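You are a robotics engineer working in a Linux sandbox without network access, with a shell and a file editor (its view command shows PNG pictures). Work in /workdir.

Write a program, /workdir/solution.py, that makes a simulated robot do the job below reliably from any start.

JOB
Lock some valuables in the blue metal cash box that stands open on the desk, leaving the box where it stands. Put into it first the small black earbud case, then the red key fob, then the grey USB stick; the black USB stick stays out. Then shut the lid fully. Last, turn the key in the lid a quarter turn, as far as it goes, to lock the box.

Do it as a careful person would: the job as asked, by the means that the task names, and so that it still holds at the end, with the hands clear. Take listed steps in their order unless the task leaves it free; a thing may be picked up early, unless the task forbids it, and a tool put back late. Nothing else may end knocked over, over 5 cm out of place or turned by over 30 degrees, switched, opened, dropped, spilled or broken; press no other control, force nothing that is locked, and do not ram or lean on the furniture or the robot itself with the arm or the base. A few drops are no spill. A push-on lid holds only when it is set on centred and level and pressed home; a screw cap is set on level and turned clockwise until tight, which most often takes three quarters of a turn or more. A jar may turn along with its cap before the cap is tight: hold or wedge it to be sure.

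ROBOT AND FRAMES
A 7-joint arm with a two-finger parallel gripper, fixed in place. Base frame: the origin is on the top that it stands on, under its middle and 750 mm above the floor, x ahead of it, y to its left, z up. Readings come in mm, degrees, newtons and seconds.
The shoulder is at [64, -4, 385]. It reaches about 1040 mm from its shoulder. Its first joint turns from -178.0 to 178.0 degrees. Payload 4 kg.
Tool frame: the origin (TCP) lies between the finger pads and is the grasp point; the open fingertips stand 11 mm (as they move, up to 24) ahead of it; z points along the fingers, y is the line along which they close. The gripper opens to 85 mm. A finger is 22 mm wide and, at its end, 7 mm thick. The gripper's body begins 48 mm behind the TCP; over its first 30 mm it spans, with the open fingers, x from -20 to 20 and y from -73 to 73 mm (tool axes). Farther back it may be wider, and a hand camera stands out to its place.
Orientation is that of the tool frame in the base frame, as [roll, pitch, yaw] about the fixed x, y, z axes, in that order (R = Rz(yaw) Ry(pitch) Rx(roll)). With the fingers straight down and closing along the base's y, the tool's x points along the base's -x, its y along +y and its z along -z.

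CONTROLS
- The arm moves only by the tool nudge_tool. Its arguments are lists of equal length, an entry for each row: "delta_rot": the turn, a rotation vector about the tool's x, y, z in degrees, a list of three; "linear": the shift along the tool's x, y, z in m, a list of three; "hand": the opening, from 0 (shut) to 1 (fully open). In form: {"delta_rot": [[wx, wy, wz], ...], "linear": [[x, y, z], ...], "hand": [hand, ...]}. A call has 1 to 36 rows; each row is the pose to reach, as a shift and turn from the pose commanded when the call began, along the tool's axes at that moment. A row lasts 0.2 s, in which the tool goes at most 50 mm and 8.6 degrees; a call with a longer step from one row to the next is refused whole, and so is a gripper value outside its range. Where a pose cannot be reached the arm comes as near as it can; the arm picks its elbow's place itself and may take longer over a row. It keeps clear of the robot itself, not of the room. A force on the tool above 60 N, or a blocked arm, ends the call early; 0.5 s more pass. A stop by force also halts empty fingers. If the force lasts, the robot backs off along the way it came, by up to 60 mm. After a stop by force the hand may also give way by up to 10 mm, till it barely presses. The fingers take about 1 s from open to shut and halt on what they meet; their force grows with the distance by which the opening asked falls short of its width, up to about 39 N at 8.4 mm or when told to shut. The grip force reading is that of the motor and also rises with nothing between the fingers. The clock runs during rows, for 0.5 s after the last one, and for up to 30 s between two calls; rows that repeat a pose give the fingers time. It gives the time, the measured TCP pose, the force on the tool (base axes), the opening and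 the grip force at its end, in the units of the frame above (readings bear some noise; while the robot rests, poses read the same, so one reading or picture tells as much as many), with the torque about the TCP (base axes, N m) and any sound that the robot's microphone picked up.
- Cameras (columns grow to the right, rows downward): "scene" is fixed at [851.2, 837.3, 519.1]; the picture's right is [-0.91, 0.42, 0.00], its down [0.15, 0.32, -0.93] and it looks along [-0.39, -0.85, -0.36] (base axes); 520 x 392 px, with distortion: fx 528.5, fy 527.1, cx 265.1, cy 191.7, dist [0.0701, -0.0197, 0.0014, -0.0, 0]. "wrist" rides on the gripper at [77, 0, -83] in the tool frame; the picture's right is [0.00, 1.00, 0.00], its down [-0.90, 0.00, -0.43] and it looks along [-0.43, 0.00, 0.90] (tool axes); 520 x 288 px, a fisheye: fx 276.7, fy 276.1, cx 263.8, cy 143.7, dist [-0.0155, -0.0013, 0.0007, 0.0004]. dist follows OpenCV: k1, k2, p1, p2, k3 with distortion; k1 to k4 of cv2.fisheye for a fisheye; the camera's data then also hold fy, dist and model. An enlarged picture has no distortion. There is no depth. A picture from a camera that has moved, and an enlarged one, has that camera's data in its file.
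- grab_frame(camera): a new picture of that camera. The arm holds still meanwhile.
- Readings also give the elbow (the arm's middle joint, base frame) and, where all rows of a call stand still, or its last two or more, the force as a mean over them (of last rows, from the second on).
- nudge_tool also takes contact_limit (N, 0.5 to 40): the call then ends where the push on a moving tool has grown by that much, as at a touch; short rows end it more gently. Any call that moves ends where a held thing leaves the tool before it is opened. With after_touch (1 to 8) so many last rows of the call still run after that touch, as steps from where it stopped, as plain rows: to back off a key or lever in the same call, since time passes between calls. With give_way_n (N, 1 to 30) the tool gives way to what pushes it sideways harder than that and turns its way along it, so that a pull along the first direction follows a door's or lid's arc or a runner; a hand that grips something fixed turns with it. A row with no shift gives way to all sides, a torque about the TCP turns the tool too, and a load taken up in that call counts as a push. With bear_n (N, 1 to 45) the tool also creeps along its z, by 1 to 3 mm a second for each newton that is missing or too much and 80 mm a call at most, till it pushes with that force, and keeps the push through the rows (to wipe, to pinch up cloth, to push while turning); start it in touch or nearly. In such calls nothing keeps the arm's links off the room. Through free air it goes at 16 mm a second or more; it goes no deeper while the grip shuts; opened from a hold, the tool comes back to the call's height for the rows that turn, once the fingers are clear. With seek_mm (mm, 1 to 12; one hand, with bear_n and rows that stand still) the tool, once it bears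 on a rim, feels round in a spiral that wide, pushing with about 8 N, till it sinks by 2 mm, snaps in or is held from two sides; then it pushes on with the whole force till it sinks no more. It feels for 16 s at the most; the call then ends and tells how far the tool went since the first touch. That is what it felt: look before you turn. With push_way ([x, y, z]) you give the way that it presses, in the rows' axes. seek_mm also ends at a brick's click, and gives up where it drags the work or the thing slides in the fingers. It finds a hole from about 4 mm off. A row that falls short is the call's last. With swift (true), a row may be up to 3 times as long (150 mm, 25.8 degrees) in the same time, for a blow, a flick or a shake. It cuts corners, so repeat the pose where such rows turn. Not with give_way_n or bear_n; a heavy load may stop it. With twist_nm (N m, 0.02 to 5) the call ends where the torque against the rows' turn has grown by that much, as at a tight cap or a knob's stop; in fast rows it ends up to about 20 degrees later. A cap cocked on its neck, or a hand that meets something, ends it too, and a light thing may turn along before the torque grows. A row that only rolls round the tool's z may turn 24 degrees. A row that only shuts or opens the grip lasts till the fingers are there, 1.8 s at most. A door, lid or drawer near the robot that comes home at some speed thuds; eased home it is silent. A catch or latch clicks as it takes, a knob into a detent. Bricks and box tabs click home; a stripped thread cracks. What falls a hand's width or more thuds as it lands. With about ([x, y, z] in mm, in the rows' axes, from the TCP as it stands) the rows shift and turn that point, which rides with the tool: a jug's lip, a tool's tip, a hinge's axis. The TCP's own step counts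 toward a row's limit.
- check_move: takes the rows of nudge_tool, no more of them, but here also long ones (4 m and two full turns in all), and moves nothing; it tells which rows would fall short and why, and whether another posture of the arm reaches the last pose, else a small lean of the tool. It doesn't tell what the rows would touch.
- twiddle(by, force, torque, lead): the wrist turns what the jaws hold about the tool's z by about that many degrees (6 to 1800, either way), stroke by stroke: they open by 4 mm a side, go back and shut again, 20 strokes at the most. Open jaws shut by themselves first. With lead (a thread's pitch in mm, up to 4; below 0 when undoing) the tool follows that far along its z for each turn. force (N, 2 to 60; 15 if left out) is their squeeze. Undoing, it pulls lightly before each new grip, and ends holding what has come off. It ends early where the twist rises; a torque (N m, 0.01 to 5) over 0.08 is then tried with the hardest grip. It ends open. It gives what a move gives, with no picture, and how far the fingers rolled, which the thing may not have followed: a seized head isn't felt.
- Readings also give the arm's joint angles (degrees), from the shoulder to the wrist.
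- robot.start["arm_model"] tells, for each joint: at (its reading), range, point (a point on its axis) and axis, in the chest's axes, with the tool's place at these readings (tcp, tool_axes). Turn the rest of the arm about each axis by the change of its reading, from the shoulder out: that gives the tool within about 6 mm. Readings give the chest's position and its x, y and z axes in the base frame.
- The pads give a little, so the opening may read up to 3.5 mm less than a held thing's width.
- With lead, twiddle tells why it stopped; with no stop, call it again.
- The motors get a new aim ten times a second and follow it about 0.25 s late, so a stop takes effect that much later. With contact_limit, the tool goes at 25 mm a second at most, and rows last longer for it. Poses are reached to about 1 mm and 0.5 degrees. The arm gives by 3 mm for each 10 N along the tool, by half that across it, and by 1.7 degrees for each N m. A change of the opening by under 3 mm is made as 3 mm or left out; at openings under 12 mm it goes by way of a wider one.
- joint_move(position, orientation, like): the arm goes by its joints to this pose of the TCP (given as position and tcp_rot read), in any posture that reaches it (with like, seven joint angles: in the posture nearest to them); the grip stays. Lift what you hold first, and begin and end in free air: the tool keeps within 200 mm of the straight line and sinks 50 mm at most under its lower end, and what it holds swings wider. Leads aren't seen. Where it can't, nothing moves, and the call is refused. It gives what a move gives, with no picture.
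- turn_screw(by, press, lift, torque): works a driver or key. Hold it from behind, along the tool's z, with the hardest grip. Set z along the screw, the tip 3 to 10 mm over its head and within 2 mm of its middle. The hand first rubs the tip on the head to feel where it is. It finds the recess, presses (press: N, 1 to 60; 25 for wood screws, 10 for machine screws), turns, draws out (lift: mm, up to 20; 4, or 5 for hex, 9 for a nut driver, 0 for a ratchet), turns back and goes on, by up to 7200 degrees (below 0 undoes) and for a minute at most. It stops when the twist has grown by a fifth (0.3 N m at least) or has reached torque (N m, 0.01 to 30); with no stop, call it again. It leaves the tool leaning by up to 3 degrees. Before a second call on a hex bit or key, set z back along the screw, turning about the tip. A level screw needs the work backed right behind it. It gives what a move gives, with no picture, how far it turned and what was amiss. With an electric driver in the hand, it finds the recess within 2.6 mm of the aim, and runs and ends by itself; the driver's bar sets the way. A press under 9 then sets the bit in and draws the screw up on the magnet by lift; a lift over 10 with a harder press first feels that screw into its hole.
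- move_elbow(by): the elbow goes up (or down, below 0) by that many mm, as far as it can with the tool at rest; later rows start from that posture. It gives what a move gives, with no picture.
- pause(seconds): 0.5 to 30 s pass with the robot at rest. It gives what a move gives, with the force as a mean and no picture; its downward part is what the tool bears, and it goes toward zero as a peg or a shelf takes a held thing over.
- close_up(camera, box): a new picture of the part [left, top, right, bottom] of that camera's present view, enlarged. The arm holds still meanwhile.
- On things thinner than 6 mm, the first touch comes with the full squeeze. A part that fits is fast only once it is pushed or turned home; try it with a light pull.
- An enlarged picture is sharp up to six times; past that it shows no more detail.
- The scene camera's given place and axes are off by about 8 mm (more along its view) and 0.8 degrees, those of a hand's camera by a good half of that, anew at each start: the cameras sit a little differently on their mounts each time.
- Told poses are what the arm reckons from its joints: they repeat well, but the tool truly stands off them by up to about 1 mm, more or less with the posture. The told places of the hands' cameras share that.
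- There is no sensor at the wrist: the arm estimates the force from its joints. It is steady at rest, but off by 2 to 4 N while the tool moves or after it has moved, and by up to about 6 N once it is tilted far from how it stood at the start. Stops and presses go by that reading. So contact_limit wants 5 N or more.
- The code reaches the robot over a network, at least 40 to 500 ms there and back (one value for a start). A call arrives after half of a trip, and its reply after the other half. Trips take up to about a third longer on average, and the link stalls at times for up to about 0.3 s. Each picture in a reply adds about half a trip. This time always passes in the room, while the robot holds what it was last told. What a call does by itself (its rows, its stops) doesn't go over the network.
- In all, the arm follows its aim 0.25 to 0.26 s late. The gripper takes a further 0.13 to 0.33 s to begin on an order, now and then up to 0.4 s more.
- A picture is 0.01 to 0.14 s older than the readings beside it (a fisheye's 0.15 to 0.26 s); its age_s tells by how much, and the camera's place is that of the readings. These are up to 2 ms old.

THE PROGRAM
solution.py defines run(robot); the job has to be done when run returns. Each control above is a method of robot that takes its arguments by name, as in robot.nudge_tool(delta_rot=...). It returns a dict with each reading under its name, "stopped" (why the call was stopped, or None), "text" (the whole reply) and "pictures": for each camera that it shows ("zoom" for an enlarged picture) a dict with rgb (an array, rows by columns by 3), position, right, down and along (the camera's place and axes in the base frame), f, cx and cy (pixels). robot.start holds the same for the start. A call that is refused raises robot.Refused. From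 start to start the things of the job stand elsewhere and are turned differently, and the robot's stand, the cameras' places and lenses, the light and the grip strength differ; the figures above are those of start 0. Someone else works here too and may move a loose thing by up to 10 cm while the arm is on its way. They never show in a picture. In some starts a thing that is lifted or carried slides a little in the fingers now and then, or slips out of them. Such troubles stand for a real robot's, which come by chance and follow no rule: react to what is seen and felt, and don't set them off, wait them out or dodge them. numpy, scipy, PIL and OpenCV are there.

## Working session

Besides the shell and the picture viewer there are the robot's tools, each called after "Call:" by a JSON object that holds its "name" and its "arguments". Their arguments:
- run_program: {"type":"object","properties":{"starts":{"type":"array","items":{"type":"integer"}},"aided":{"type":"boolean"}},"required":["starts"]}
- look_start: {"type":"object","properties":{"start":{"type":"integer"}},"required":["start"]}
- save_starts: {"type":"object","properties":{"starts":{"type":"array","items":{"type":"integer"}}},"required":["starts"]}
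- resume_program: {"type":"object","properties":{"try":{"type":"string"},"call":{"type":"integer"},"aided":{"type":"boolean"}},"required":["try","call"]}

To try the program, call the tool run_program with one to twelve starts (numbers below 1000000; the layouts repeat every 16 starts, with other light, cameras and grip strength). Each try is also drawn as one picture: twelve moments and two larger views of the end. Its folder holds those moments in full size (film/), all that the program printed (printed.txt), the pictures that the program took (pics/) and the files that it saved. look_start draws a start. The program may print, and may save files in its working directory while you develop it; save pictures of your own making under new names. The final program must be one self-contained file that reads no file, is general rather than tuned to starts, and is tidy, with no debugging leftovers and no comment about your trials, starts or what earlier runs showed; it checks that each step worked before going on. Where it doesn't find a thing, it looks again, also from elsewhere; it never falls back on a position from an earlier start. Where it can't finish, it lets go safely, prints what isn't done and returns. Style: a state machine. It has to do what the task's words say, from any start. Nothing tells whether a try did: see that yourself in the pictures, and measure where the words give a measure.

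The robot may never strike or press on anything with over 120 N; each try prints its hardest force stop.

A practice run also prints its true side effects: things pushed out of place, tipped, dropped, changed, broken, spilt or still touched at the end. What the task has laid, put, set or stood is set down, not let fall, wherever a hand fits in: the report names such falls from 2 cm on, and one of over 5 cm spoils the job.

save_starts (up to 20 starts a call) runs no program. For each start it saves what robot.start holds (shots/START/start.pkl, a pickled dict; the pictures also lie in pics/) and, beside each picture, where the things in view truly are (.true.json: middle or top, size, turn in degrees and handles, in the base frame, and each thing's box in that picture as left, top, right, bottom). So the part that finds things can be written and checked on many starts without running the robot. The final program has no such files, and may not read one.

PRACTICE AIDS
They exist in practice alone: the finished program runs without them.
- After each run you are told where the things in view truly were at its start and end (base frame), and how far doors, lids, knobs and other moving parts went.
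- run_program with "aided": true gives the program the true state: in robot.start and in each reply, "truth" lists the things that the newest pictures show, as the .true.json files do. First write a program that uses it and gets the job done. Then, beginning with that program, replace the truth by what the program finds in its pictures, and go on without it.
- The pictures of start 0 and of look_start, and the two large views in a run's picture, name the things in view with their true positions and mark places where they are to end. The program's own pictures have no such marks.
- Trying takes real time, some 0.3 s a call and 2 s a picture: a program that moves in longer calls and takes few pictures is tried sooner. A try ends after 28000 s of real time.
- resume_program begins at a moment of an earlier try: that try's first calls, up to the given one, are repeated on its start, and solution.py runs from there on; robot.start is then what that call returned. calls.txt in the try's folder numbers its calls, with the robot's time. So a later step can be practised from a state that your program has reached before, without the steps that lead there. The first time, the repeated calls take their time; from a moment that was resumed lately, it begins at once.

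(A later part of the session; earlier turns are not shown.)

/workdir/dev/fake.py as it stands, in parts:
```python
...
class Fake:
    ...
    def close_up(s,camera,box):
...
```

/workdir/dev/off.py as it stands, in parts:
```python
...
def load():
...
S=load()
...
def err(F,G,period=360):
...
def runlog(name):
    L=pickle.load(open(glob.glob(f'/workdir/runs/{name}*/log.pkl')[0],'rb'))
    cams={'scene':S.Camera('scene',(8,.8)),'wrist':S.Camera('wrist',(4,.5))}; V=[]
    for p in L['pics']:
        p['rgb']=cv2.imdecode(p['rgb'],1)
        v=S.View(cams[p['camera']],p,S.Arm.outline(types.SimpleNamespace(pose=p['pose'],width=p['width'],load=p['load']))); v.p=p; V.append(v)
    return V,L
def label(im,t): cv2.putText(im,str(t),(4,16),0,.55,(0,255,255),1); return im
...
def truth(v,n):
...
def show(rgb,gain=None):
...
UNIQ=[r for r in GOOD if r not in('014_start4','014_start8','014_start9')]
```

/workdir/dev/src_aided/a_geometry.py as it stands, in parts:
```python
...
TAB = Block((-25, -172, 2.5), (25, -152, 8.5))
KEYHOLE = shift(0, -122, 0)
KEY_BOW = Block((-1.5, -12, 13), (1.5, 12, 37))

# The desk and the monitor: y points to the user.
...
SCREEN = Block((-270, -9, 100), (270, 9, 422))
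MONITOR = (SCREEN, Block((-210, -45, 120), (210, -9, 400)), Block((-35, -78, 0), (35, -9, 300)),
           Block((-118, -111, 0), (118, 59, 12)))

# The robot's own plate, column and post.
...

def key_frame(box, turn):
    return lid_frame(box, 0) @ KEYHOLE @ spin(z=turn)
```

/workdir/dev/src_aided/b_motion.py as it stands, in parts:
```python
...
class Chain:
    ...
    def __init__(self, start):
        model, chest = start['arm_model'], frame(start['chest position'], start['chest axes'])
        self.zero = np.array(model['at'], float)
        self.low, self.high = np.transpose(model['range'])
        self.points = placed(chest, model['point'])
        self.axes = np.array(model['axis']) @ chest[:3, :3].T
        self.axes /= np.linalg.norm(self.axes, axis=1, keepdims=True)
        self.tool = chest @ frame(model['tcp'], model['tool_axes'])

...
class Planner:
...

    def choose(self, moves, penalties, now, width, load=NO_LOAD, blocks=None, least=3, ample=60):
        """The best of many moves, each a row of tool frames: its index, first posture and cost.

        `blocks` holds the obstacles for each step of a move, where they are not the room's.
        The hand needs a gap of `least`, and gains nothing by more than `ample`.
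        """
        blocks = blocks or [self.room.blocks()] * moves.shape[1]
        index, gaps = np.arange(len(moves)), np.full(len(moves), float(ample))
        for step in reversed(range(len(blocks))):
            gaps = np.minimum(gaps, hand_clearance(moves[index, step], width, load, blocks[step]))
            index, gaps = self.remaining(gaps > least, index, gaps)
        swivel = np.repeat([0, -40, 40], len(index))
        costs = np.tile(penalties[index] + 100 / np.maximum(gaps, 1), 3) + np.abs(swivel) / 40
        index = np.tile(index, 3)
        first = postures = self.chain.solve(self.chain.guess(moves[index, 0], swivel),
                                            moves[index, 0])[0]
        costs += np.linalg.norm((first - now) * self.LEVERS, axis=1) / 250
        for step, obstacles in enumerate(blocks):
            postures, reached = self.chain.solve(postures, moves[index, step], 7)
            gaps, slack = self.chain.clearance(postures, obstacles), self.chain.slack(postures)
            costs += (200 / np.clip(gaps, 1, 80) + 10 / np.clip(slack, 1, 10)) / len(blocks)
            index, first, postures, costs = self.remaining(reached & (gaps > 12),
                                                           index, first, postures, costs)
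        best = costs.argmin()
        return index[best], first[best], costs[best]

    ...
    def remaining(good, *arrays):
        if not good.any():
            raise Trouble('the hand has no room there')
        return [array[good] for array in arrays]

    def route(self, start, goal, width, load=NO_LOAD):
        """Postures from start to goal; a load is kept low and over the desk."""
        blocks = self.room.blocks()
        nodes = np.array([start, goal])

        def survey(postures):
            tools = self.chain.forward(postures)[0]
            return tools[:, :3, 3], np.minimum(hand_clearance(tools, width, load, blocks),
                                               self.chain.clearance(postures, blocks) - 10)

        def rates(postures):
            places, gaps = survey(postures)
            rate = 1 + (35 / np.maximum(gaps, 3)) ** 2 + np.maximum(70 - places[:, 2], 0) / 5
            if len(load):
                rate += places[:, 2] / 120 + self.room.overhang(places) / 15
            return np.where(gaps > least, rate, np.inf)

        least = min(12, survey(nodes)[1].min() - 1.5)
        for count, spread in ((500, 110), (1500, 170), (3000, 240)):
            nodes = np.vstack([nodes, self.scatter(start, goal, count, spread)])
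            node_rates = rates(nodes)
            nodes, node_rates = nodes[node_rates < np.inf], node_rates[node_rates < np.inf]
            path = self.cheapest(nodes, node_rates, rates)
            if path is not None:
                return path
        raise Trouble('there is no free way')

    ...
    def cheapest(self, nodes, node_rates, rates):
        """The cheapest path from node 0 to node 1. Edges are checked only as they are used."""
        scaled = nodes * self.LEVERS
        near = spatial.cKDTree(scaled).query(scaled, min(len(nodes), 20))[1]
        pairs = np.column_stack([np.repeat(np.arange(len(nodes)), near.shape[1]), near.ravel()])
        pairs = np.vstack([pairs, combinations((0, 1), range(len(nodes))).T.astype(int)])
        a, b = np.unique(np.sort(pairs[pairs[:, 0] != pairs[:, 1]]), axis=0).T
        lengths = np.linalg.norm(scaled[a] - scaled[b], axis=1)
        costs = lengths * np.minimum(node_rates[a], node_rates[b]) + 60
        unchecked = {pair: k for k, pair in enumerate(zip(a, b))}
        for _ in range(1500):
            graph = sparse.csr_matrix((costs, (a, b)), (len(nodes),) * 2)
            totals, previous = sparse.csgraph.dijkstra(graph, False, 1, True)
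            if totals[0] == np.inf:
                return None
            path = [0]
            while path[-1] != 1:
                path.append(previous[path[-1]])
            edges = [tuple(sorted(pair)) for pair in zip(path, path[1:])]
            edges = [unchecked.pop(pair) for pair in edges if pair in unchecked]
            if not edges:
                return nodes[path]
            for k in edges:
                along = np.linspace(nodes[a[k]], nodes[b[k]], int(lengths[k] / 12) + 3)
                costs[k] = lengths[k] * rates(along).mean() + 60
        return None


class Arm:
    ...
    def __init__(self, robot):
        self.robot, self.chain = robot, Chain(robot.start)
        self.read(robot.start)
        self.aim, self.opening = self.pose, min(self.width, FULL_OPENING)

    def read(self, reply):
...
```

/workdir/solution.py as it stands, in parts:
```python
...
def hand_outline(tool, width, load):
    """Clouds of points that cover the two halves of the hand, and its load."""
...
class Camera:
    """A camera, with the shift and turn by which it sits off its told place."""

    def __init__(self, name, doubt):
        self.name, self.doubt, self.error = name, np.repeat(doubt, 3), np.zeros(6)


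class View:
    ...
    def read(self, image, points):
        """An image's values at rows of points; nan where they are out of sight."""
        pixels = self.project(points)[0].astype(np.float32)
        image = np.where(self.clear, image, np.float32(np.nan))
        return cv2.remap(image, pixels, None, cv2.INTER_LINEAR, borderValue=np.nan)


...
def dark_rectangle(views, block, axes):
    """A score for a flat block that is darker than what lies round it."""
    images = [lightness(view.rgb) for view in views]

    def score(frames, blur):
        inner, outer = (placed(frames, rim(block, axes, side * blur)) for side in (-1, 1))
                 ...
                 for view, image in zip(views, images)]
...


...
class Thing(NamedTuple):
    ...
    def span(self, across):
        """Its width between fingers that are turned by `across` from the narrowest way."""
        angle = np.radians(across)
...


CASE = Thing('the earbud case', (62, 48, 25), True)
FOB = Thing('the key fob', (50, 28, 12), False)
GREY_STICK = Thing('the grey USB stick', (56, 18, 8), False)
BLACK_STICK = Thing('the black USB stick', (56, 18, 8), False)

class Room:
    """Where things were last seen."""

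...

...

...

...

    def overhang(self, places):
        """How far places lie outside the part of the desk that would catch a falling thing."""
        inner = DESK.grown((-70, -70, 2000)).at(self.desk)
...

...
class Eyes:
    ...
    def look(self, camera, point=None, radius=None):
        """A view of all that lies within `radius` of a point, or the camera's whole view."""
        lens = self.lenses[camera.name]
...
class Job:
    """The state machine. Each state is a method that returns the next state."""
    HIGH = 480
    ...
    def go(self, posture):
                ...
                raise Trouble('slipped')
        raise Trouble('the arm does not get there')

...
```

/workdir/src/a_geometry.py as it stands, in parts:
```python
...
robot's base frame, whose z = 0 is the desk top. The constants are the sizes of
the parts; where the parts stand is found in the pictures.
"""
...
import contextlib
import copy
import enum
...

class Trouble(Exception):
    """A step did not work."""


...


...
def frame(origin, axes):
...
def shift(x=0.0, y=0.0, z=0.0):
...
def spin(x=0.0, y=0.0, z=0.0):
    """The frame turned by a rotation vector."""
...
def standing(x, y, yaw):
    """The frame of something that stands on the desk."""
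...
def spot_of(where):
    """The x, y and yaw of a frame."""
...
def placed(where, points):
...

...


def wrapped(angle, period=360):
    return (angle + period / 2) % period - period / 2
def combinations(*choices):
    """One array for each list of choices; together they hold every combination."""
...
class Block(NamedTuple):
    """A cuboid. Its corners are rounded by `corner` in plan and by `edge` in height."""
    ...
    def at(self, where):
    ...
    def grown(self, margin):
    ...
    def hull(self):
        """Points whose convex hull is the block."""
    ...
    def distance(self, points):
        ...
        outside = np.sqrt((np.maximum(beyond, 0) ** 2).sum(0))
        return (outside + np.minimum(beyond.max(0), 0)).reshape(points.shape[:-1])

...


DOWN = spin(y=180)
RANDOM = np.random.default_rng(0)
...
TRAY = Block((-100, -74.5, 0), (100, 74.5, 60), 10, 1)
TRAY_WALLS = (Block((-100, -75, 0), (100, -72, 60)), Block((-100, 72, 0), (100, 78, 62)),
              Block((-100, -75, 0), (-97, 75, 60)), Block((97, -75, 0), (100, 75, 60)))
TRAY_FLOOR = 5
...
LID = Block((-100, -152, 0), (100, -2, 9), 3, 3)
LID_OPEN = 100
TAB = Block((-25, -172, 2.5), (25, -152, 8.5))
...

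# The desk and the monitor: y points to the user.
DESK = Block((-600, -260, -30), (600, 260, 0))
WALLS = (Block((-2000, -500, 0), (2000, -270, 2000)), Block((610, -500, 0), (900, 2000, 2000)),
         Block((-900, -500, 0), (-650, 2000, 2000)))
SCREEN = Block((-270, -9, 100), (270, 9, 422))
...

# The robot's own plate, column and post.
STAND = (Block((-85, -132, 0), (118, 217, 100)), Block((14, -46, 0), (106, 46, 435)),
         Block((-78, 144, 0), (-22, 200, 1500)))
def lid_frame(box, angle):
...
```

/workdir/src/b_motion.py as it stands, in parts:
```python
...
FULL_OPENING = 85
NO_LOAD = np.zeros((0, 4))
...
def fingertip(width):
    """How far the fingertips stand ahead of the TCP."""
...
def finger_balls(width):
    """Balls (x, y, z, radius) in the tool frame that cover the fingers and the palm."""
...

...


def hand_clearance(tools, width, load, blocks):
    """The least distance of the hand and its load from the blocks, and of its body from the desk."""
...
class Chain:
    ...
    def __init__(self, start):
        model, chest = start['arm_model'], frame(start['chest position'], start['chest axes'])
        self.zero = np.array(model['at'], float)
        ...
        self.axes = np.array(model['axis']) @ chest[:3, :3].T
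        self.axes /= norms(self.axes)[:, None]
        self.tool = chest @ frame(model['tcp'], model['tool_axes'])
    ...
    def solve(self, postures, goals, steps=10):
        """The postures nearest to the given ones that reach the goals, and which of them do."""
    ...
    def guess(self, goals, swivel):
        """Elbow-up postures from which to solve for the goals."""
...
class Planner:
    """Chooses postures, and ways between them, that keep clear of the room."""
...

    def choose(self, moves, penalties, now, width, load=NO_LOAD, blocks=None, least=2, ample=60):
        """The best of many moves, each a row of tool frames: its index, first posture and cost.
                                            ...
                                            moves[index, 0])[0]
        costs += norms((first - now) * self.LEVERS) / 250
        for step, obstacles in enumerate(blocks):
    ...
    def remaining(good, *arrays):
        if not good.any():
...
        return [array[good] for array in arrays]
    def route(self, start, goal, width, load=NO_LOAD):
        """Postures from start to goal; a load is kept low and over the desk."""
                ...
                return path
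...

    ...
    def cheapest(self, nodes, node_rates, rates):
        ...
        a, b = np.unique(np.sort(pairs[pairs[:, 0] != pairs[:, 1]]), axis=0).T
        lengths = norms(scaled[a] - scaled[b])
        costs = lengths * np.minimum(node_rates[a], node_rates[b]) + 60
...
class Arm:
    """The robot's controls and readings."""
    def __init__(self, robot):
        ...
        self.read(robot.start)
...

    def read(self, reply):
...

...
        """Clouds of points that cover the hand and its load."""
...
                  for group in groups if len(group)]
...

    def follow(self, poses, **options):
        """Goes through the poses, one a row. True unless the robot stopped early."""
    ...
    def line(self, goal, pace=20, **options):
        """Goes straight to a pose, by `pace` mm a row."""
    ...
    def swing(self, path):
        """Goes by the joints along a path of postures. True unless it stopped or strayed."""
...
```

View /workdir/pics/m.png

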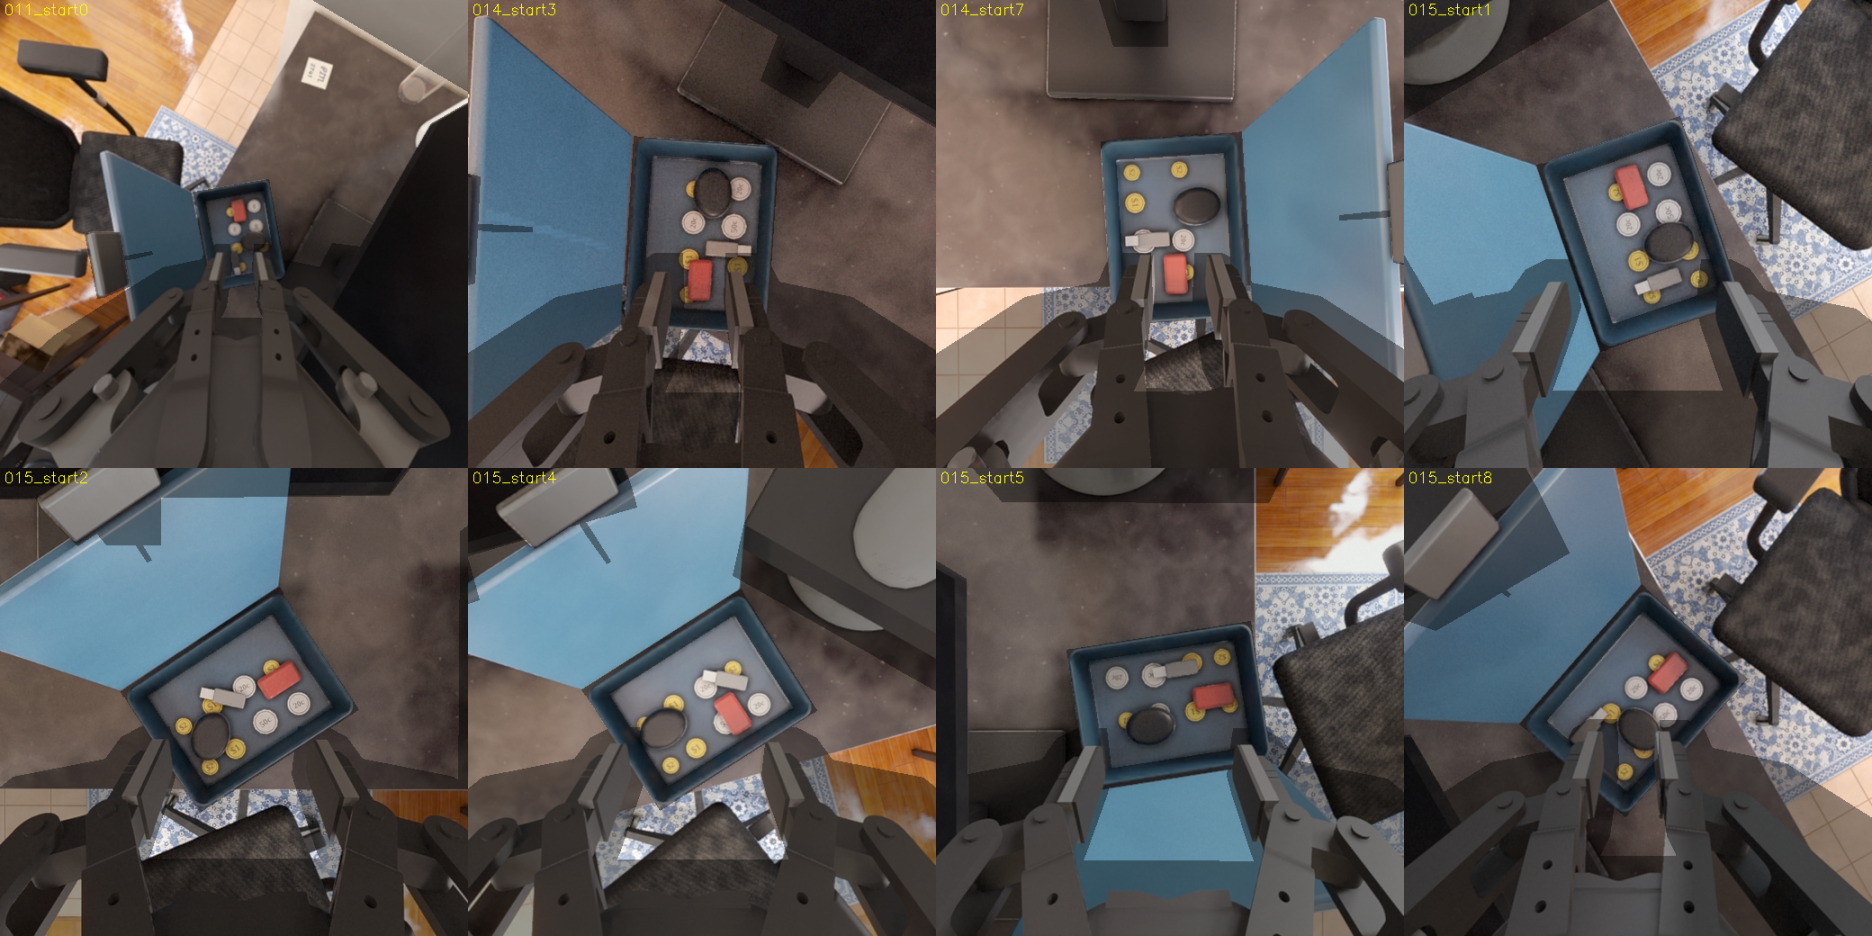

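```bash
cd /workdir; cp -r src dev/src_aided; cat > src/c_vision.py <<'E'
# ------------------------------------------------------------------ vision

RED, BLUE, LIGHT = np.array([(1, -1, 0), (-1, 0, 1), (0.3, 0.4, 0.3)], np.float32)
DARK, YELLOW = -LIGHT, -BLUE


def camera_frame(picture):
    return frame(picture['position'], [picture[axis] for axis in ('right', 'down', 'along')])


class Camera:
    """A camera, with the shift and turn by which it sits off its told place."""

    def __init__(self, name, doubt):
        self.name, self.doubt, self.error = name, np.repeat(doubt, 3), np.zeros(6)


class View:
    """An undistorted picture. What the hand hides is nan."""

    def __init__(self, camera, picture, hand):
        self.camera, self.told, self.focus = camera, camera_frame(picture), picture['f']
        self.middle = np.array([picture['cx'], picture['cy']])
        self.rgb = cv2.GaussianBlur(np.asarray(picture['rgb'], np.float32), (0, 0), 0.8)
        self.rgb[self.covered(hand) > 0] = np.nan

    def pose(self):
        return self.told @ shift(*self.camera.error[:3]) @ spin(*self.camera.error[3:])

    def local(self, points):
        return placed(np.linalg.inv(self.pose()), points)

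    def pixels(self, local):
        scale = self.focus / np.maximum(local[..., 2:], 1)
        return (local[..., :2] * scale + self.middle).astype(np.float32)

    def covered(self, clouds):
        """An image that is 1 on the convex hull of each cloud of points."""
        mask = np.zeros(self.rgb.shape[:2], np.float32)
        for cloud in map(self.local, clouds):
            ahead, behind = cloud[cloud[:, 2] > 20], cloud[cloud[:, 2] <= 20, None]
            if len(ahead):
                cuts = ahead + (behind - ahead) * (ahead[:, 2:] - 20) / (ahead - behind)[..., 2:]
                corners = self.pixels(np.vstack([ahead, *cuts]))
                cv2.fillConvexPoly(mask, cv2.convexHull(corners.round().astype(np.int32)), 1)
        return mask

    def without(self, blocks):
        """The same view, less what the blocks hide."""
        view = copy.copy(self)
        view.rgb = self.rgb.copy()
        view.rgb[self.covered([block.hull() for block in blocks]) > 0] = np.nan
        return view

    def read(self, image, points):
        """An image's values at rows of points; nan where they are out of sight."""
        return cv2.remap(image, self.pixels(self.local(points)), None, cv2.INTER_LINEAR,
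                         borderValue=(np.nan,) * 3)

    def shows(self, places):
        """Whether a small thing would be in full sight at each of the places."""
        corners = combinations((-22, 0, 22), (-22, 0, 22), [10]).T
        return np.isfinite(self.read(self.rgb, places[:, None] + corners)).all((1, 2))

    def silhouette(self, block, count):
        """Points round the block's outline, and the outward directions there."""
        eye = self.pose()[:3, 3]
        rays = block.hull() - eye
        cone = spatial.ConvexHull(np.vstack([rays, np.zeros(3)]))
        faces = (cone.simplices == len(rays)).any(1)
        first, second = rays[np.sort(cone.simplices[faces])[:, :2].T]
        lengths = norms(np.cross(first, second)) / norms(first + second)
        ends, marks = np.cumsum(lengths), (np.arange(count) + 0.5) * lengths.sum() / count
        edge = np.searchsorted(ends, marks)
        part = (ends[edge] - marks) / lengths[edge]
        points = eye + first[edge] + part[:, None] * (second - first)[edge]
        return points, cone.equations[faces, :3][edge]

    def edges(self, colour, block, others, reach):
        """Points on the block's outline and their outward directions; how far outside each
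        the colour falls off most steeply, and how much that is to be trusted."""
        points, outward = self.silhouette(block, 60)
        rays = points - self.pose()[:3, 3]
        along, grain = np.cross(outward, rays) / norms(rays)[:, None], norms(rays) / self.focus
        offsets = np.outer(reach + 3 * grain, np.linspace(-1, 1, 41))
        lines, image = points[:, None] + offsets[..., None] * outward[:, None], self.rgb @ colour
        profiles = sum(self.read(image, lines + side * along[:, None]) for side in (-1.5, 0, 1.5))
        hidden = self.read(self.covered([other.hull() for other in others]), lines[:, 23:32])
        steps = (profiles[:, :-6] - profiles[:, 6:]) * np.hanning(55)[10:-10]
        steps[np.isnan(profiles).any(1) | hidden.any(1)] = 0
        strengths = np.maximum(steps.max(1), 0)
        peaks = np.maximum(steps - 0.7 * strengths[:, None], 0) + 1e-9
        weights = np.minimum(strengths / (np.percentile(strengths, 90) / 2 + 6), 1) ** 2
        return (points, outward, np.average(offsets[:, 3:-3], 1, peaks),
                weights / np.hypot(1, 2 * grain))


def fit(views, shape, colour, guess, doubt, reaches, cameras=()):
    """The values for which the outlines of the blocks shape(values) lie on a colour's edges.

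    The errors of the given cameras are found along with them. Also gives the
    share of the outlines that the views support.
    """
    count = len(guess)
    prior = np.hstack([guess, np.zeros(6 * len(cameras))])
    doubts = np.hstack([doubt, *(camera.doubt for camera in cameras)])
    unknowns = np.hstack([guess, *(camera.error for camera in cameras)]).astype(float)

    def sightings(values):
        """Sets the cameras' errors, and gives each block's frame in each view's frame."""
        for camera, error in zip(cameras, values[count:].reshape(-1, 6)):
            camera.error = error
        frames = np.array([block.where for block in shape(values[:count])])
        return np.vstack([np.linalg.inv(view.pose()) @ frames for view in views])

    for reach in reaches:
        blocks, before = shape(unknowns[:count]), sightings(unknowns)
        found = [view.edges(colour, block, blocks[:k] + blocks[k + 1:], reach)
                 for view in views for k, block in enumerate(blocks)]
        points, outward, offsets, weights = map(np.array, zip(*found))
        poses = np.repeat([view.pose() for view in views], len(blocks), 0)
        points = placed(np.linalg.inv(poses @ before), points)
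        outward = outward @ poses[:, :3, :3]
        effect = np.array([(placed(sightings(unknowns + step) - before, points) * outward).sum(2)
                           for step in 0.01 * np.eye(len(prior))]).reshape(len(prior), -1) / 0.01
        change = np.zeros(len(prior))
        for scale in np.geomspace(reach, reach / 5, 8):
            trust = weights.ravel() / (1 + ((change @ effect - offsets.ravel()) / scale) ** 2) ** 2
            change = np.linalg.solve(effect * trust @ effect.T + np.diag(doubts ** -2.0),
                                     effect * trust @ offsets.ravel()
                                     + (prior - unknowns) / doubts ** 2)
        unknowns = unknowns + change
    sightings(unknowns)
    return unknowns[:count], trust.mean()


def search(score, centre, span, blurs):
    """The spot (x, y, yaw) within `span` of the centre with the best score, and that score."""
    spots = centre + RANDOM.uniform(-1, 1, (30000, 3)) * span
    for blur in blurs:
        scores = score(standing(*spots.T), blur)
        best = spots[np.argsort(-scores)[:300]]
        spots = np.repeat(best, 20, 0)
        spots[1:] += RANDOM.normal(size=spots[1:].shape) * blur * (0.5, 0.5, 0.12)
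        spots = np.clip(spots, np.subtract(centre, span), np.add(centre, span))
    return best[0], scores.max()


def rim(block, axes, margin, count=7):
    """Points round the block's rectangle along two axes, `margin` outside it."""
    along = np.linspace(-0.85, 0.85, count)
    unit = np.hstack([combinations(along, (-1, 1)), combinations((-1, 1), along)]).T
    half = np.subtract(block.high, block.low)[axes] / 2
    points = np.tile(np.add(block.high, block.low) / 2, (len(unit), 1))
    points[:, axes] += unit * half + margin * np.trunc(unit)
    return points


def dark_rectangle(views, block, axes):
    """A score for a flat block that is darker than what lies round it."""
    images = [np.log(view.rgb @ LIGHT + 4) for view in views]

    def score(frames, blur):
        inner, outer = (placed(frames, rim(block, axes, side * blur)) for side in (-1, 1))
        steps = [view.read(image, outer) - view.read(image, inner)
                 for view, image in zip(views, images)]
        return np.nan_to_num(np.clip(steps, -0.8, 0.8)).mean((0, 2))
    return score


def blue_box(views, angle):
    """A score for the box with its lid at an angle: blue on its faces, and not round it."""
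    images = [np.clip(2 * (view.rgb @ BLUE) / (view.rgb @ LIGHT + 10), 0, 1) for view in views]
    lid = lid_frame(np.eye(4), angle)

    def score(frames, blur):
        faces = np.vstack([rim(TRAY, [0, 1], -blur, 3) + (0, 0, height) for height in (-20, 25)]
                          + [placed(lid, rim(LID, [0, 1], -blur, 5))])
        around = np.vstack([rim(TRAY, [0, 1], 2 * blur, 4) + (0, 0, -30),
                            placed(lid, rim(LID, [0, 1], 2 * blur, 4))])
        return sum(weight * np.nan_to_num(view.read(image, placed(frames, points))).mean(1)
                   for view, image in zip(views, images)
                   for weight, points in ((1, faces), (-0.7, around))) / len(views)
    return score


def box_shape(values):
    box = standing(*values[:3])
    return [TRAY.at(box), LID.at(lid_frame(box, values[3]))]


def find_clutter(views, desk):
    """Blocks round tall things: places through which no view shows the dark desk."""
    x, y = np.meshgrid(np.arange(-576, 577, 12), np.arange(-240, 241, 12))
    layers = [placed(desk, np.dstack([x, y, np.full_like(x, z)])) for z in (5, 40, 75, 110)]
    darkest = np.full((len(layers), *x.shape), np.nan)
    for view in views:
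        levels = np.array([view.read(view.rgb, layer) @ LIGHT for layer in layers])
        if np.isfinite(levels[0]).sum() > 200:
            darkest = np.fmin(darkest, levels / np.nanmedian(levels[0]))
    tall = ndimage.binary_opening((darkest[0] > 1.45) & ~(darkest < 1.45).any(0), np.ones((3, 3)))
    return [Block((x[part].min() - 12, y[part].min() - 12, 0),
                  (x[part].max() + 12, y[part].max() + 12, 260), where=desk)
            for part in ndimage.find_objects(ndimage.label(tall)[0])]


def edge_field(level):
    """For each pixel the doubled direction of its edge, of length 1 where that is distinct."""
    slope = sum(unit * ndimage.gaussian_filter(level, 0.8, order, truncate=3)
                for unit, order in ((1, (0, 1)), (1j, (1, 0))))
    noise = np.median(np.r_[np.abs(slope[np.isfinite(slope)]), 0]) ** 2
    tensor, energy = (ndimage.gaussian_filter(np.nan_to_num(part), 1)
                      for part in (slope ** 2, np.abs(slope) ** 2))
    field = tensor / (ndimage.maximum_filter(energy, 3) + 4 * noise + 1e-5)
    return np.dstack([field.real, field.imag]).astype(np.float32)


class Stencil:
    """A thing as a view shows it on a level grid: its edges, its parts and the ground round it."""

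    def __init__(self, view, thing, where, step, margin):
        self.thing, eye = thing, view.pose()[:3, 3]
        self.edges, areas = np.zeros((2 * margin + 1, 2 * margin + 1, 2), np.float32), []
        middle = where[:3, 3] + (0, 0, thing.size[2] / 2)
        for part in thing.parts:
            points, outward = view.silhouette(part.at(where), int(2 * sum(thing.size) / step))
            points = eye + (points - eye) * (middle - eye)[2] / (points - eye)[:, 2:]
            cells = np.clip((points - middle)[:, :2] / step, -margin, margin) + margin
            cells = cells.round().astype(np.int32)
            double = 2 * np.arctan2(outward[:, 1], outward[:, 0])
            self.edges[cells[:, 1], cells[:, 0]] = np.column_stack([np.cos(double), np.sin(double)])
            blank = np.zeros(self.edges.shape[:2], np.uint8)
            areas.append(cv2.fillConvexPoly(blank, cv2.convexHull(cells), 1))
        whole = np.max(areas, 0)
        around = cv2.dilate(whole, np.ones((int(6 / step) * 2 + 1,) * 2)) - whole
        self.areas, self.outline = np.array([*areas, around]) > 0, np.nonzero(self.edges.any(2))
        self.sides = np.array_split(np.argsort(np.arctan2(*np.subtract(self.outline, margin))), 12)

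    def likeness(self, colours, field):
        """From 0 to 1: high where the colours are right and every side of the outline shows."""
        seen = np.isfinite(colours[..., 0])
        if min(seen[area].mean() for area in self.areas) < 0.5:
            return 0
        tone = self.thing.tone(*(np.median(colours[area & seen], 0) for area in self.areas))
        support = np.where(ndimage.minimum_filter(seen, 5), (field * self.edges).sum(2), 0.2)
        sides = [max(support[self.outline][side].mean(), 0) for side in self.sides]
        return np.mean(np.sqrt(sides)) ** 2 * np.clip(0.5 + tone / 0.2, 0, 1)


def locate(view, thing, centre, half, step, ground):
    """The frame over the ground, near the centre, that is most like the thing, and how much so."""
    count, margin = int(half / step), int((thing.size[0] / 2 + 12) / step)
    offsets, inner = np.arange(-count - margin, count + margin + 1) * step, np.s_[margin:-margin]
    points = centre + np.dstack(np.broadcast_arrays(offsets, offsets[:, None], thing.size[2] / 2))
    colours = np.log(view.read(view.rgb, points) + 4)
    spots = points[inner, inner] - (0, 0, thing.size[2] / 2)
    allowed = ground.under(spots) & np.isfinite(colours[inner, inner, 0])
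    field, best, most = edge_field(colours @ LIGHT), None, 0
    for yaw in range(0, thing.period, 6) if allowed.any() else ():
        stencil = Stencil(view, thing, shift(*centre) @ spin(z=yaw), step, margin)
        scores = cv2.matchTemplate(field, stencil.edges, cv2.TM_CCORR)
        scores *= allowed / len(stencil.outline[0])
        peaks = (scores == cv2.dilate(scores, np.ones((9, 9)))) & (scores > max(0.75 * most, 0.25))
        for row, column in np.argwhere(peaks):
            patch = np.s_[row:row + 2 * margin + 1, column:column + 2 * margin + 1]
            likeness = stencil.likeness(colours[patch], field[patch])
            if likeness > most:
                best, most = shift(*spots[row, column]) @ spin(z=yaw), likeness
    return best, most


E
cat > src/d_room.py <<'E'
# ---------------------------------------------------------------- the room

class Thing:
    """A small thing, with its long side along x. It looks the same when turned by `period`.

    `tone` takes the log colours of its parts and of the ground round them, and is
    above 0 where they are as they should be.
    """

    def __init__(self, name, size, parts, tone, period=180, oval=False):
        self.name, self.size, self.parts = name, size, parts
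        self.tone, self.period, self.oval = tone, period, oval

    def block(self, where):
        length, width, height = self.size
        return Block((-length / 2, -width / 2, 0), (length / 2, width / 2, height), where=where)

    def balls(self, where):
        """Balls (x, y, z, radius) that fill it."""
        radius = self.size[2] / 2
        units = combinations((-1, 0, 1), (-1, 1), [0]).T
        centres = units * (np.divide(self.size, 2) - radius) + (0, 0, radius)
        return np.column_stack([placed(where, centres), np.full(len(centres), radius)])

    def span(self, across):
        """Its width between fingers that are turned by `across` from the narrowest way."""
        angle = np.radians(across)
        return np.hypot(self.size[1] * np.cos(angle), self.size[0] * np.sin(angle))


def case_tone(shell, around):
    return min((shell - around) @ DARK + 0.25, 0.33 - (shell - around) @ RED)


def fob_tone(shell, around):
    return (shell - around) @ RED - 0.27


def grey_tone(shell, plug, around):
    """The shell is lighter than the ground, and only a little darker than the plug."""
    return min((shell - around) @ LIGHT - 0.25, 0.3 - abs((plug - shell) @ LIGHT - 0.36))


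def black_tone(shell, plug, around):
    return min((plug - around) @ LIGHT - 0.4, (plug - shell) @ LIGHT - 0.7)


def brass_tone(bow, around):
    return (bow - around) @ YELLOW


STICK = (Block((-28, -9, 0), (12, 9, 8), 1.5, 1.5), Block((12, -6, 2), (28, 6, 6)))
OVAL = Block((-24, -24, 0), (24, 24, 25), 24, 10, np.diag([62 / 48, 1, 1, 1]))
CASE = Thing('the earbud case', (62, 48, 25), [OVAL], case_tone, oval=True)
FOB = Thing('the key fob', (50, 28, 12), [Block((-25, -14, 0), (25, 14, 12), 4, 4)], fob_tone)
GREY_STICK = Thing('the grey USB stick', (56, 18, 8), STICK, grey_tone, 360)
BLACK_STICK = Thing('the black USB stick', (56, 18, 8), STICK, black_tone, 360)
KEY = Thing('the key', (24, 3, 24), [Block((-12, -1.5, 0), (12, 1.5, 24))], brass_tone)


class Room:
    """Where things were last seen."""

    def __init__(self):
        self.box = self.monitor = self.desk = None
        self.lid, self.clutter, self.things = LID_OPEN, [], {}

    def box_parts(self):
        lid = lid_frame(self.box, self.lid)
        return ([wall.at(self.box) for wall in TRAY_WALLS]
                + [LID.at(lid), TAB.at(lid), KEY.block(lid @ KEY_SEAT)])

    def furniture(self):
        """What stands up from the desk, but for the box."""
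        return ([*STAND] + [part.at(self.monitor) for part in MONITOR]
                + [wall.at(self.desk) for wall in WALLS])

    def fixtures(self):
        return self.furniture() + [MONITOR_FOOT.at(self.monitor)] + self.clutter

    def blocks(self, but=()):
        return (self.fixtures() + self.box_parts()
                + [thing.block(where) for thing, where in self.things.items() if thing not in but])

    def in_box(self, place):
        return TRAY.at(self.box).under(place)

    def ground(self, places):
        """The points under the places on which a thing would lie."""
        heights = np.where(MONITOR_FOOT.at(self.monitor).under(places), MONITOR_FOOT.high[2],
                           TRAY_FLOOR * self.in_box(places))
        return places * (1, 1, 0) + np.multiply.outer(heights, (0, 0, 1))

    def desk_places(self, near):
        """Places all over the desk, the nearest first."""
        grid = combinations(range(-570, 571, 60), range(-225, 226, 50), [0]).T
        places = self.ground(placed(self.desk, grid))
        return places[np.argsort(norms(places - near))]

    def overhang(self, places):
        """How far places lie outside the part of the desk that would catch a falling thing."""
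        inner = DESK.grown((-70, -70, 2000)).at(self.desk)
        return np.maximum(inner.distance(places), 0)


class Eyes:
    """Takes pictures, and notes in the room what they show."""
    SURE = 0.38
    BOX_BLURS = (25, 16, 10, 7, 5)

    def __init__(self, robot, arm, room):
        self.robot, self.arm, self.room, self.lenses = robot, arm, room, robot.start['pictures']
        self.scene, self.wrist = Camera('scene', (8, 0.8)), Camera('wrist', (4, 0.5))
        self.mount = np.linalg.inv(arm.pose) @ camera_frame(self.lenses['wrist'])
        self.overviews, self.box_views, self.desk_views = [], [], []

    def look(self, camera, point=None, radius=None):
        """A view of all that lies within `radius` of a point, or the camera's whole view."""
        lens = self.lenses[camera.name]
        size = np.array(lens['rgb'].shape[1::-1])
        middle, half = size / 2, size / 2
        if point is not None:
            pose = self.arm.pose @ self.mount if camera is self.wrist else camera_frame(lens)
            ray = placed(np.linalg.inv(pose), [point])[0]
            aside = norms(ray[:2]) + 1e-6
            angle = np.arctan2(aside, ray[2])
            spread = angle if camera is self.wrist else np.tan(min(angle, 1.4))
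            half = np.clip(lens['f'] * np.arctan(radius / norms(ray)), 20, size / 2)
            middle = (lens['cx'], lens['cy']) + lens['f'] * spread * ray[:2] / aside
            margin = np.minimum(half, (half[0], 80))
            middle = np.clip(middle, margin, size - margin)
            half = np.min([half, middle, size - middle], 0)
        box = [int(edge) for edge in np.r_[middle - half, middle + half]]
        picture = self.robot.close_up(camera=camera.name, box=box)['pictures']['zoom']
        return View(camera, picture, self.arm.outline())

    def spot_box(self):
        """Where the overviews show the box, roughly; None if they don't."""
        score = blue_box(self.overviews, self.room.lid)
        spot, likeness = search(score, (300, 0, 0), (700, 700, 200), self.BOX_BLURS)
        return spot if likeness > 0.1 else None

    def measure_box(self, spot):
        """Fits the box and the cameras' errors to the views so far. True if they agree."""
        values, support = fit(self.overviews + self.box_views, box_shape, BLUE,
                              [*spot, self.room.lid], (50, 50, 20, 0.3), (20, 12, 7, 4, 2.5, 2.5),
                              (self.scene, self.wrist))
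        self.room.box = standing(*values[:3])
        return support > 0.04

    def see_furniture(self):
        """Finds the monitor, which faces the box, and the desk under it. True if it does."""
        room, views = self.room, self.overviews
        spot, likeness = search(dark_rectangle(views, SCREEN, [0, 2]), spot_of(room.box),
                                (600, 600, 110), (45, 28, 16, 10, 6, 4))
        spot[2] += 180 * ((room.box - standing(*spot))[:3, 3] @ standing(*spot)[:3, 1] < 0)
        facing = [view for view in views
                  if (np.linalg.inv(standing(*spot)) @ view.pose())[1, 3] > 60]
        room.monitor = standing(*fit(facing or views, lambda values: [SCREEN.at(standing(*values))],
                                     DARK, spot, (10, 10, 3), (15, 8, 5, 4))[0])
        hiding = [*STAND, *room.box_parts(), *(part.at(room.monitor) for part in MONITOR)]
        views = [view.without(hiding) for view in views]
        top = DESK._replace(low=(*DESK.low[:2], 0))
        spot, score = search(dark_rectangle(views, top, [0, 1]), spot_of(room.monitor),
                             (400, 200, 25), (50, 30, 18, 12, 8))
        views = [view.without([WALLS[0].grown(30).at(standing(*spot))]) for view in views]
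        room.desk = standing(*fit(views, lambda values: [DESK.at(standing(*values))],
                                  DARK, spot, (30, 30, 3), (30, 15, 8))[0])
        return likeness > 0.1 and score > 0.04

    def see_box(self, lids):
        """Looks where the box stands now, and near which of these angles its lid is."""
        room = self.room
        middle = room.box[:3, 3] + (0, 0, 60)
        views = [self.look(camera, middle, 240) for camera in (self.wrist, self.scene)]
        for moved in (False, True):
            fits = []
            for lid in lids:
                spot = spot_of(room.box)
                if moved:
                    spot = search(blue_box(views, lid), spot, (130, 130, 45), self.BOX_BLURS)[0]
                fits.append(fit(views, box_shape, BLUE, [*spot, lid], (2, 2, 1, 2), (10, 6, 4, 2.5)))
            values, support = max(fits, key=lambda result: result[1])
            if support > 0.05:
                room.box, room.lid = standing(*values[:3]), values[3]
                return
        raise Trouble('the box is not to be seen')

    def guess_things(self, things):
        """Notes where the overviews seem to show the things."""
        room = self.room
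        self.desk_views += [view.without(room.furniture() + room.box_parts())
                            for view in self.overviews if view.camera is self.wrist]
        for thing in things:
            where, likeness = max((locate(view, thing, room.desk[:3, 3], 620, 2.5, DESK.at(room.desk))
                                   for view in self.desk_views), key=lambda result: result[1])
            if likeness > 0.3:
                room.things[thing] = where

    def see_things(self, things, place, half):
        """Looks for things within `half` of a place. Gives the view, and the things it shows."""
        room, shown = self.room, []
        view = self.look(self.wrist, place, 1.3 * half).without(room.furniture() + room.box_parts())
        for thing in things:
            where, likeness = locate(view, thing, place, half, max(half / 135, 1), DESK.at(room.desk))
            if likeness > self.SURE:
                where[:3, 3] = room.ground(where[:3, 3])
                room.things[thing] = where
                shown.append(thing)
            elif thing in room.things and view.shows(room.things[thing][None, :3, 3]).all():
                if np.abs(room.things[thing][:3, 3] - place).max() < half - 10:
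                    del room.things[thing]
        return view, shown

    def see_clutter(self, view):
        room = self.room
        self.desk_views.append(view)
        room.clutter = find_clutter([view.without([TRAY.at(room.box)]) for view in self.desk_views],
                                    room.desk)

    def see_key(self):
        """By how much the key is turned from where it is open; None if it is not to be seen."""
        seat = lid_frame(self.room.box, 0) @ KEY_SEAT
        view = self.look(self.wrist, seat[:3, 3] + (0, 0, 12), 45)
        where, likeness = locate(view, KEY, seat[:3, 3], 5, 0.5, TRAY.at(self.room.box))
        if likeness > 0.3:
            return wrapped(spot_of(np.linalg.inv(seat) @ where)[2] - 45, 180) + 45
        return None


E
python3 - <<'E'
s=open('/workdir/src/a_geometry.py').read()
s=s.replace('''class Trouble(Exception):
    """A step did not work."""
''','''class Trouble(Exception):
    """A step did not work."""


class NoRoom(Trouble):
    """There is no pose, or no way to it, that keeps clear of the room."""
''')
s=s.replace('''def wrapped(''','''def norms(vectors):
    return np.linalg.norm(vectors, axis=-1)


def wrapped(''')
s=s.replace('''        return (outside + np.minimum(beyond.max(0), 0)).reshape(points.shape[:-1])
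''','''        return (outside + np.minimum(beyond.max(0), 0)).reshape(points.shape[:-1])

    def under(self, points):
        """Whether the block, which stands level, lies under or over each of the points."""
        return self.grown((0, 0, 5000)).distance(points) < 0
''')
s=s.replace('''KEYHOLE = shift(0, -122, 0)
KEY_BOW = Block((-1.5, -12, 13), (1.5, 12, 37))
''','''KEY_SEAT = shift(0, -122, 13) @ spin(z=90)
''')
s=s.replace('''MONITOR = (SCREEN, Block((-210, -45, 120), (210, -9, 400)), Block((-35, -78, 0), (35, -9, 300)),
           Block((-118, -111, 0), (118, 59, 12)))
''','''MONITOR = (SCREEN, Block((-210, -45, 120), (210, -9, 400)), Block((-35, -78, 0), (35, -9, 300)))
MONITOR_FOOT = Block((-118, -111, 0), (118, 59, 12))
''')
a=s.index('def key_frame'); s=s[:a]
open('/workdir/src/a_geometry.py','w').write(s)
s=open('/workdir/src/b_motion.py').read()
s=s.replace("raise Trouble('the hand has no room there')","raise NoRoom('the hand has no room there')").replace("raise Trouble('there is no free way')","raise NoRoom('there is no free way')")
s=s.replace("width, load=NO_LOAD, blocks=None, least=3, ample=60)","width, load=NO_LOAD, blocks=None, least=2, ample=60)")
s=s.replace("np.linalg.norm((first - now) * self.LEVERS, axis=1)","norms((first - now) * self.LEVERS)").replace("np.linalg.norm(scaled[a] - scaled[b], axis=1)","norms(scaled[a] - scaled[b])").replace("np.linalg.norm(self.axes, axis=1, keepdims=True)","norms(self.axes)[:, None]").replace("np.linalg.norm(","norms(")
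s=s.replace("""        self.aim, self.opening = self.pose, min(self.width, FULL_OPENING)
""","""        self.aim, self.opening, self.load = self.pose, min(self.width, FULL_OPENING), NO_LOAD
""")
s=s.replace('''    def follow(self, poses, **options):''','''    def outline(self):
        """Clouds of points that cover the hand and its load."""
        balls, corners = finger_balls(self.width), combinations((-1, 1), (-1, 1), (-1, 1)).T
        fingers = balls[:-3].reshape(2, 2, -1, 4).swapaxes(0, 1)
        groups = [*fingers[:, :, :3], *fingers[:, :, 2:], balls[balls[:, 2] < -60], self.load]
        clouds = [group[..., None, :3] + (0.8 * group[..., None, 3:] + 4) * corners
                  for group in groups if len(group)]
        return [placed(self.pose, cloud.reshape(-1, 3)) for cloud in clouds]

    def follow(self, poses, **options):''')
s=s.replace('''def hand_clearance(''','''def pinch(height, tilt, lean, width):
    """The tool frame that grips a thing of this height and width, in the frame of its foot."""
    slant = np.radians(np.abs(tilt))
    depth = (height / 2 - 2.5 - 11 * np.sin(slant)) / np.cos(slant)
    rise = height / 2 + width / 2 * np.sin(np.radians(np.abs(lean)))
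    return shift(z=rise) @ DOWN @ spin(y=tilt) @ shift(z=depth - fingertip(width)) @ spin(x=lean)


def hand_clearance(''')
open('/workdir/src/b_motion.py','w').write(s)
E
cat > src/e_job.py <<'E'
# ----------------------------------------------------------------- the job

class State(enum.Enum):
    SURVEY = enum.auto()
    CALIBRATE = enum.auto()
    FIND = enum.auto()
    APPROACH = enum.auto()
    GRASP = enum.auto()
    CARRY = enum.auto()
    SET_DOWN = enum.auto()
    CHECK_THING = enum.auto()
    CLOSE_LID = enum.auto()
    CHECK_LID = enum.auto()
    TURN_KEY = enum.auto()
    CHECK_KEY = enum.auto()
    GIVE_UP = enum.auto()
    END = enum.auto()


class Grip(NamedTuple):
    """A way to take a thing."""
    cost: float
    span: float
    pose: np.ndarray
    hover_posture: np.ndarray


class Job:
    """The state machine. Each state is a method that returns the next state."""
    TRIES = 10    # visits to one state, for one thing
    HIGH = 480    # a height above all that stands on the desk
    HOVER = 75    # how far before a thing the hand stops to look
    PLAY = 14     # how much wider than a thing the fingers open

    def __init__(self, robot):
        self.robot, self.arm, self.room = robot, Arm(robot), Room()
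        self.eyes = Eyes(robot, self.arm, self.room)
        self.planner = Planner(self.arm.chain, self.room)
        self.waiting = [CASE, FOB, GREY_STICK]
        self.target = self.span = self.held = self.left_at = self.key_turn = None

    def run(self):
        state, visits = State.SURVEY, collections.Counter()
        while state is not State.END:
            try:
                visits[state, len(self.waiting)] += 1
                if visits[state, len(self.waiting)] > self.TRIES:
                    raise Trouble('it failed again and again')
                state = getattr(self, state.name.lower())()
            except (Trouble, self.robot.Refused) as trouble:
                print(f'Stopped at {state.name}: {trouble}.')
                state = State.END if state is State.GIVE_UP else State.GIVE_UP

    # ---- moves that the states share

    def go(self, posture):
        """Goes to a posture, clear of the room. It ends early where the load is lost."""
        arm = self.arm
        for _ in range(5):
            if arm.swing(self.planner.route(arm.posture, posture, arm.width, arm.load)):
                return
            if self.held is not None and not self.holding():
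                return
        raise Trouble('the arm does not get there')

    def holding(self):
        """Whether the thing is still between the fingers; if not, it is noted as lost here."""
        self.arm.grip(0)
        if self.arm.width < 4:
            self.let_go()
        return self.held is not None

    def let_go(self):
        self.held, self.arm.load, self.left_at = None, NO_LOAD, self.arm.pose[:3, 3]

    def face(self, point, distance, anew=False):
        """Brings the wrist camera to see a point past the fingers; `anew` from the other side."""
        arm, gaze = self.arm, self.eyes.mount @ spin(x=12)
        yaws = spot_of(arm.pose @ DOWN)[2] + np.arange(120 * anew, 360 - 119 * anew, 20)
        yaw, tilt, lean = combinations(yaws, range(-32, 45, 15), range(-36, 37, 18))
        poses = (shift(*point) @ spin(z=yaw) @ DOWN @ spin(lean, tilt)
                 @ shift(*-placed(gaze, [(0, 0, distance)])[0]))
        sight = placed(gaze, [(0, 0, depth) for depth in range(100, distance - 40, 20)])
        self.go(self.planner.choose(poses[:, None], np.hypot(tilt - 13, lean) / 8, arm.posture,
                                    FULL_OPENING, np.column_stack([sight, np.zeros(len(sight))]),
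                                    [self.room.blocks(but=self.room.things)], least=15)[1])
        if arm.opening < FULL_OPENING:
            arm.grip(FULL_OPENING)

    def leaning(self, place, lean):
        """The turn by which a hand over this place leans away from the robot."""
        out = place[:2] - self.arm.chain.points[0, :2]
        return spin(-out[1] / norms(out) * lean, out[0] / norms(out) * lean)

    def hover_over(self, spots, penalties):
        """Brings the load over the best of the spots, and sets the target for laying it there."""
        arm = self.arm
        index, lean = combinations(range(len(spots)), (0, 8, 16))
        slots, penalties = spots[index.astype(int)], penalties[index.astype(int)] + lean / 2
        slots[:, :3, :3] = self.leaning(spots[0, :3, 3], lean)[:, :3, :3] @ slots[:, :3, :3]
        moves = shift(z=np.array([80, 55, 30, 0])) @ (slots @ np.linalg.inv(self.held))[:, None]
        best, posture, _ = self.planner.choose(moves, penalties, arm.posture, arm.width + 10,
                                               arm.load, ample=16)
        self.target = moves[best, -1]
        self.go(posture)

    def lay_down(self):
        """Lowers the load till it bears, and lets go. False if it met something high up."""
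        arm, hover = self.arm, self.arm.aim
        if not arm.line(shift(z=10) @ self.target, 5, contact_limit=10) and not self.holding():
            arm.line(hover, 12)
            return True
        for _ in range(3):
            height = arm.pose[2, 3]
            arm.line(shift(z=-4) @ self.target, 1.5, contact_limit=7)
            if arm.pose[2, 3] < self.target[2, 3] + 6 or arm.pose[2, 3] > height - 2:
                break
        if arm.pose[2, 3] < self.target[2, 3] + 30:
            self.let_go()
            arm.grip(arm.width + 10)
        arm.line(hover, 12)
        return self.held is None

    def loose(self):
        return [*self.waiting, BLACK_STICK]

    # ---- the states

    def survey(self):
        """Looks at the desk from high up, and finds the box, the monitor and the desk itself."""
        arm, eyes, chain = self.arm, self.eyes, self.arm.chain
        arm.line(shift(z=max(self.HIGH - arm.pose[2, 3], 1)) @ arm.aim, contact_limit=15)
        eyes.overviews += [eyes.look(eyes.scene), eyes.look(eyes.wrist)]
        spot, axis = eyes.spot_box(), chain.points[0, :2]
        way = (400, 0) if spot is None else spot[:2] - axis
        ahead = standing(*axis, np.degrees(np.arctan2(way[1], way[0])))
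        rolls = arm.posture[6] - np.copysign((0, 100, 220), arm.posture[6])
        for radius, roll in zip((300, 430, 360), np.clip(rolls, -170, 170)):
            pose = (ahead @ shift(radius, 0, self.HIGH) @ spin(z=roll - 180) @ DOWN)[None]
            if not arm.swing([arm.posture, chain.solve(chain.guess(pose, 0), pose)[0][0]]):
                raise Trouble('the arm does not get there')
            eyes.overviews.append(eyes.look(eyes.wrist))
            eyes.box_views.append(eyes.look(eyes.wrist, (*(axis + way), 60), 220))
        eyes.overviews.append(eyes.look(eyes.scene))
        spot = eyes.spot_box()
        if spot is not None and eyes.measure_box(spot) and eyes.see_furniture():
            return State.CALIBRATE
        return State.SURVEY

    def calibrate(self):
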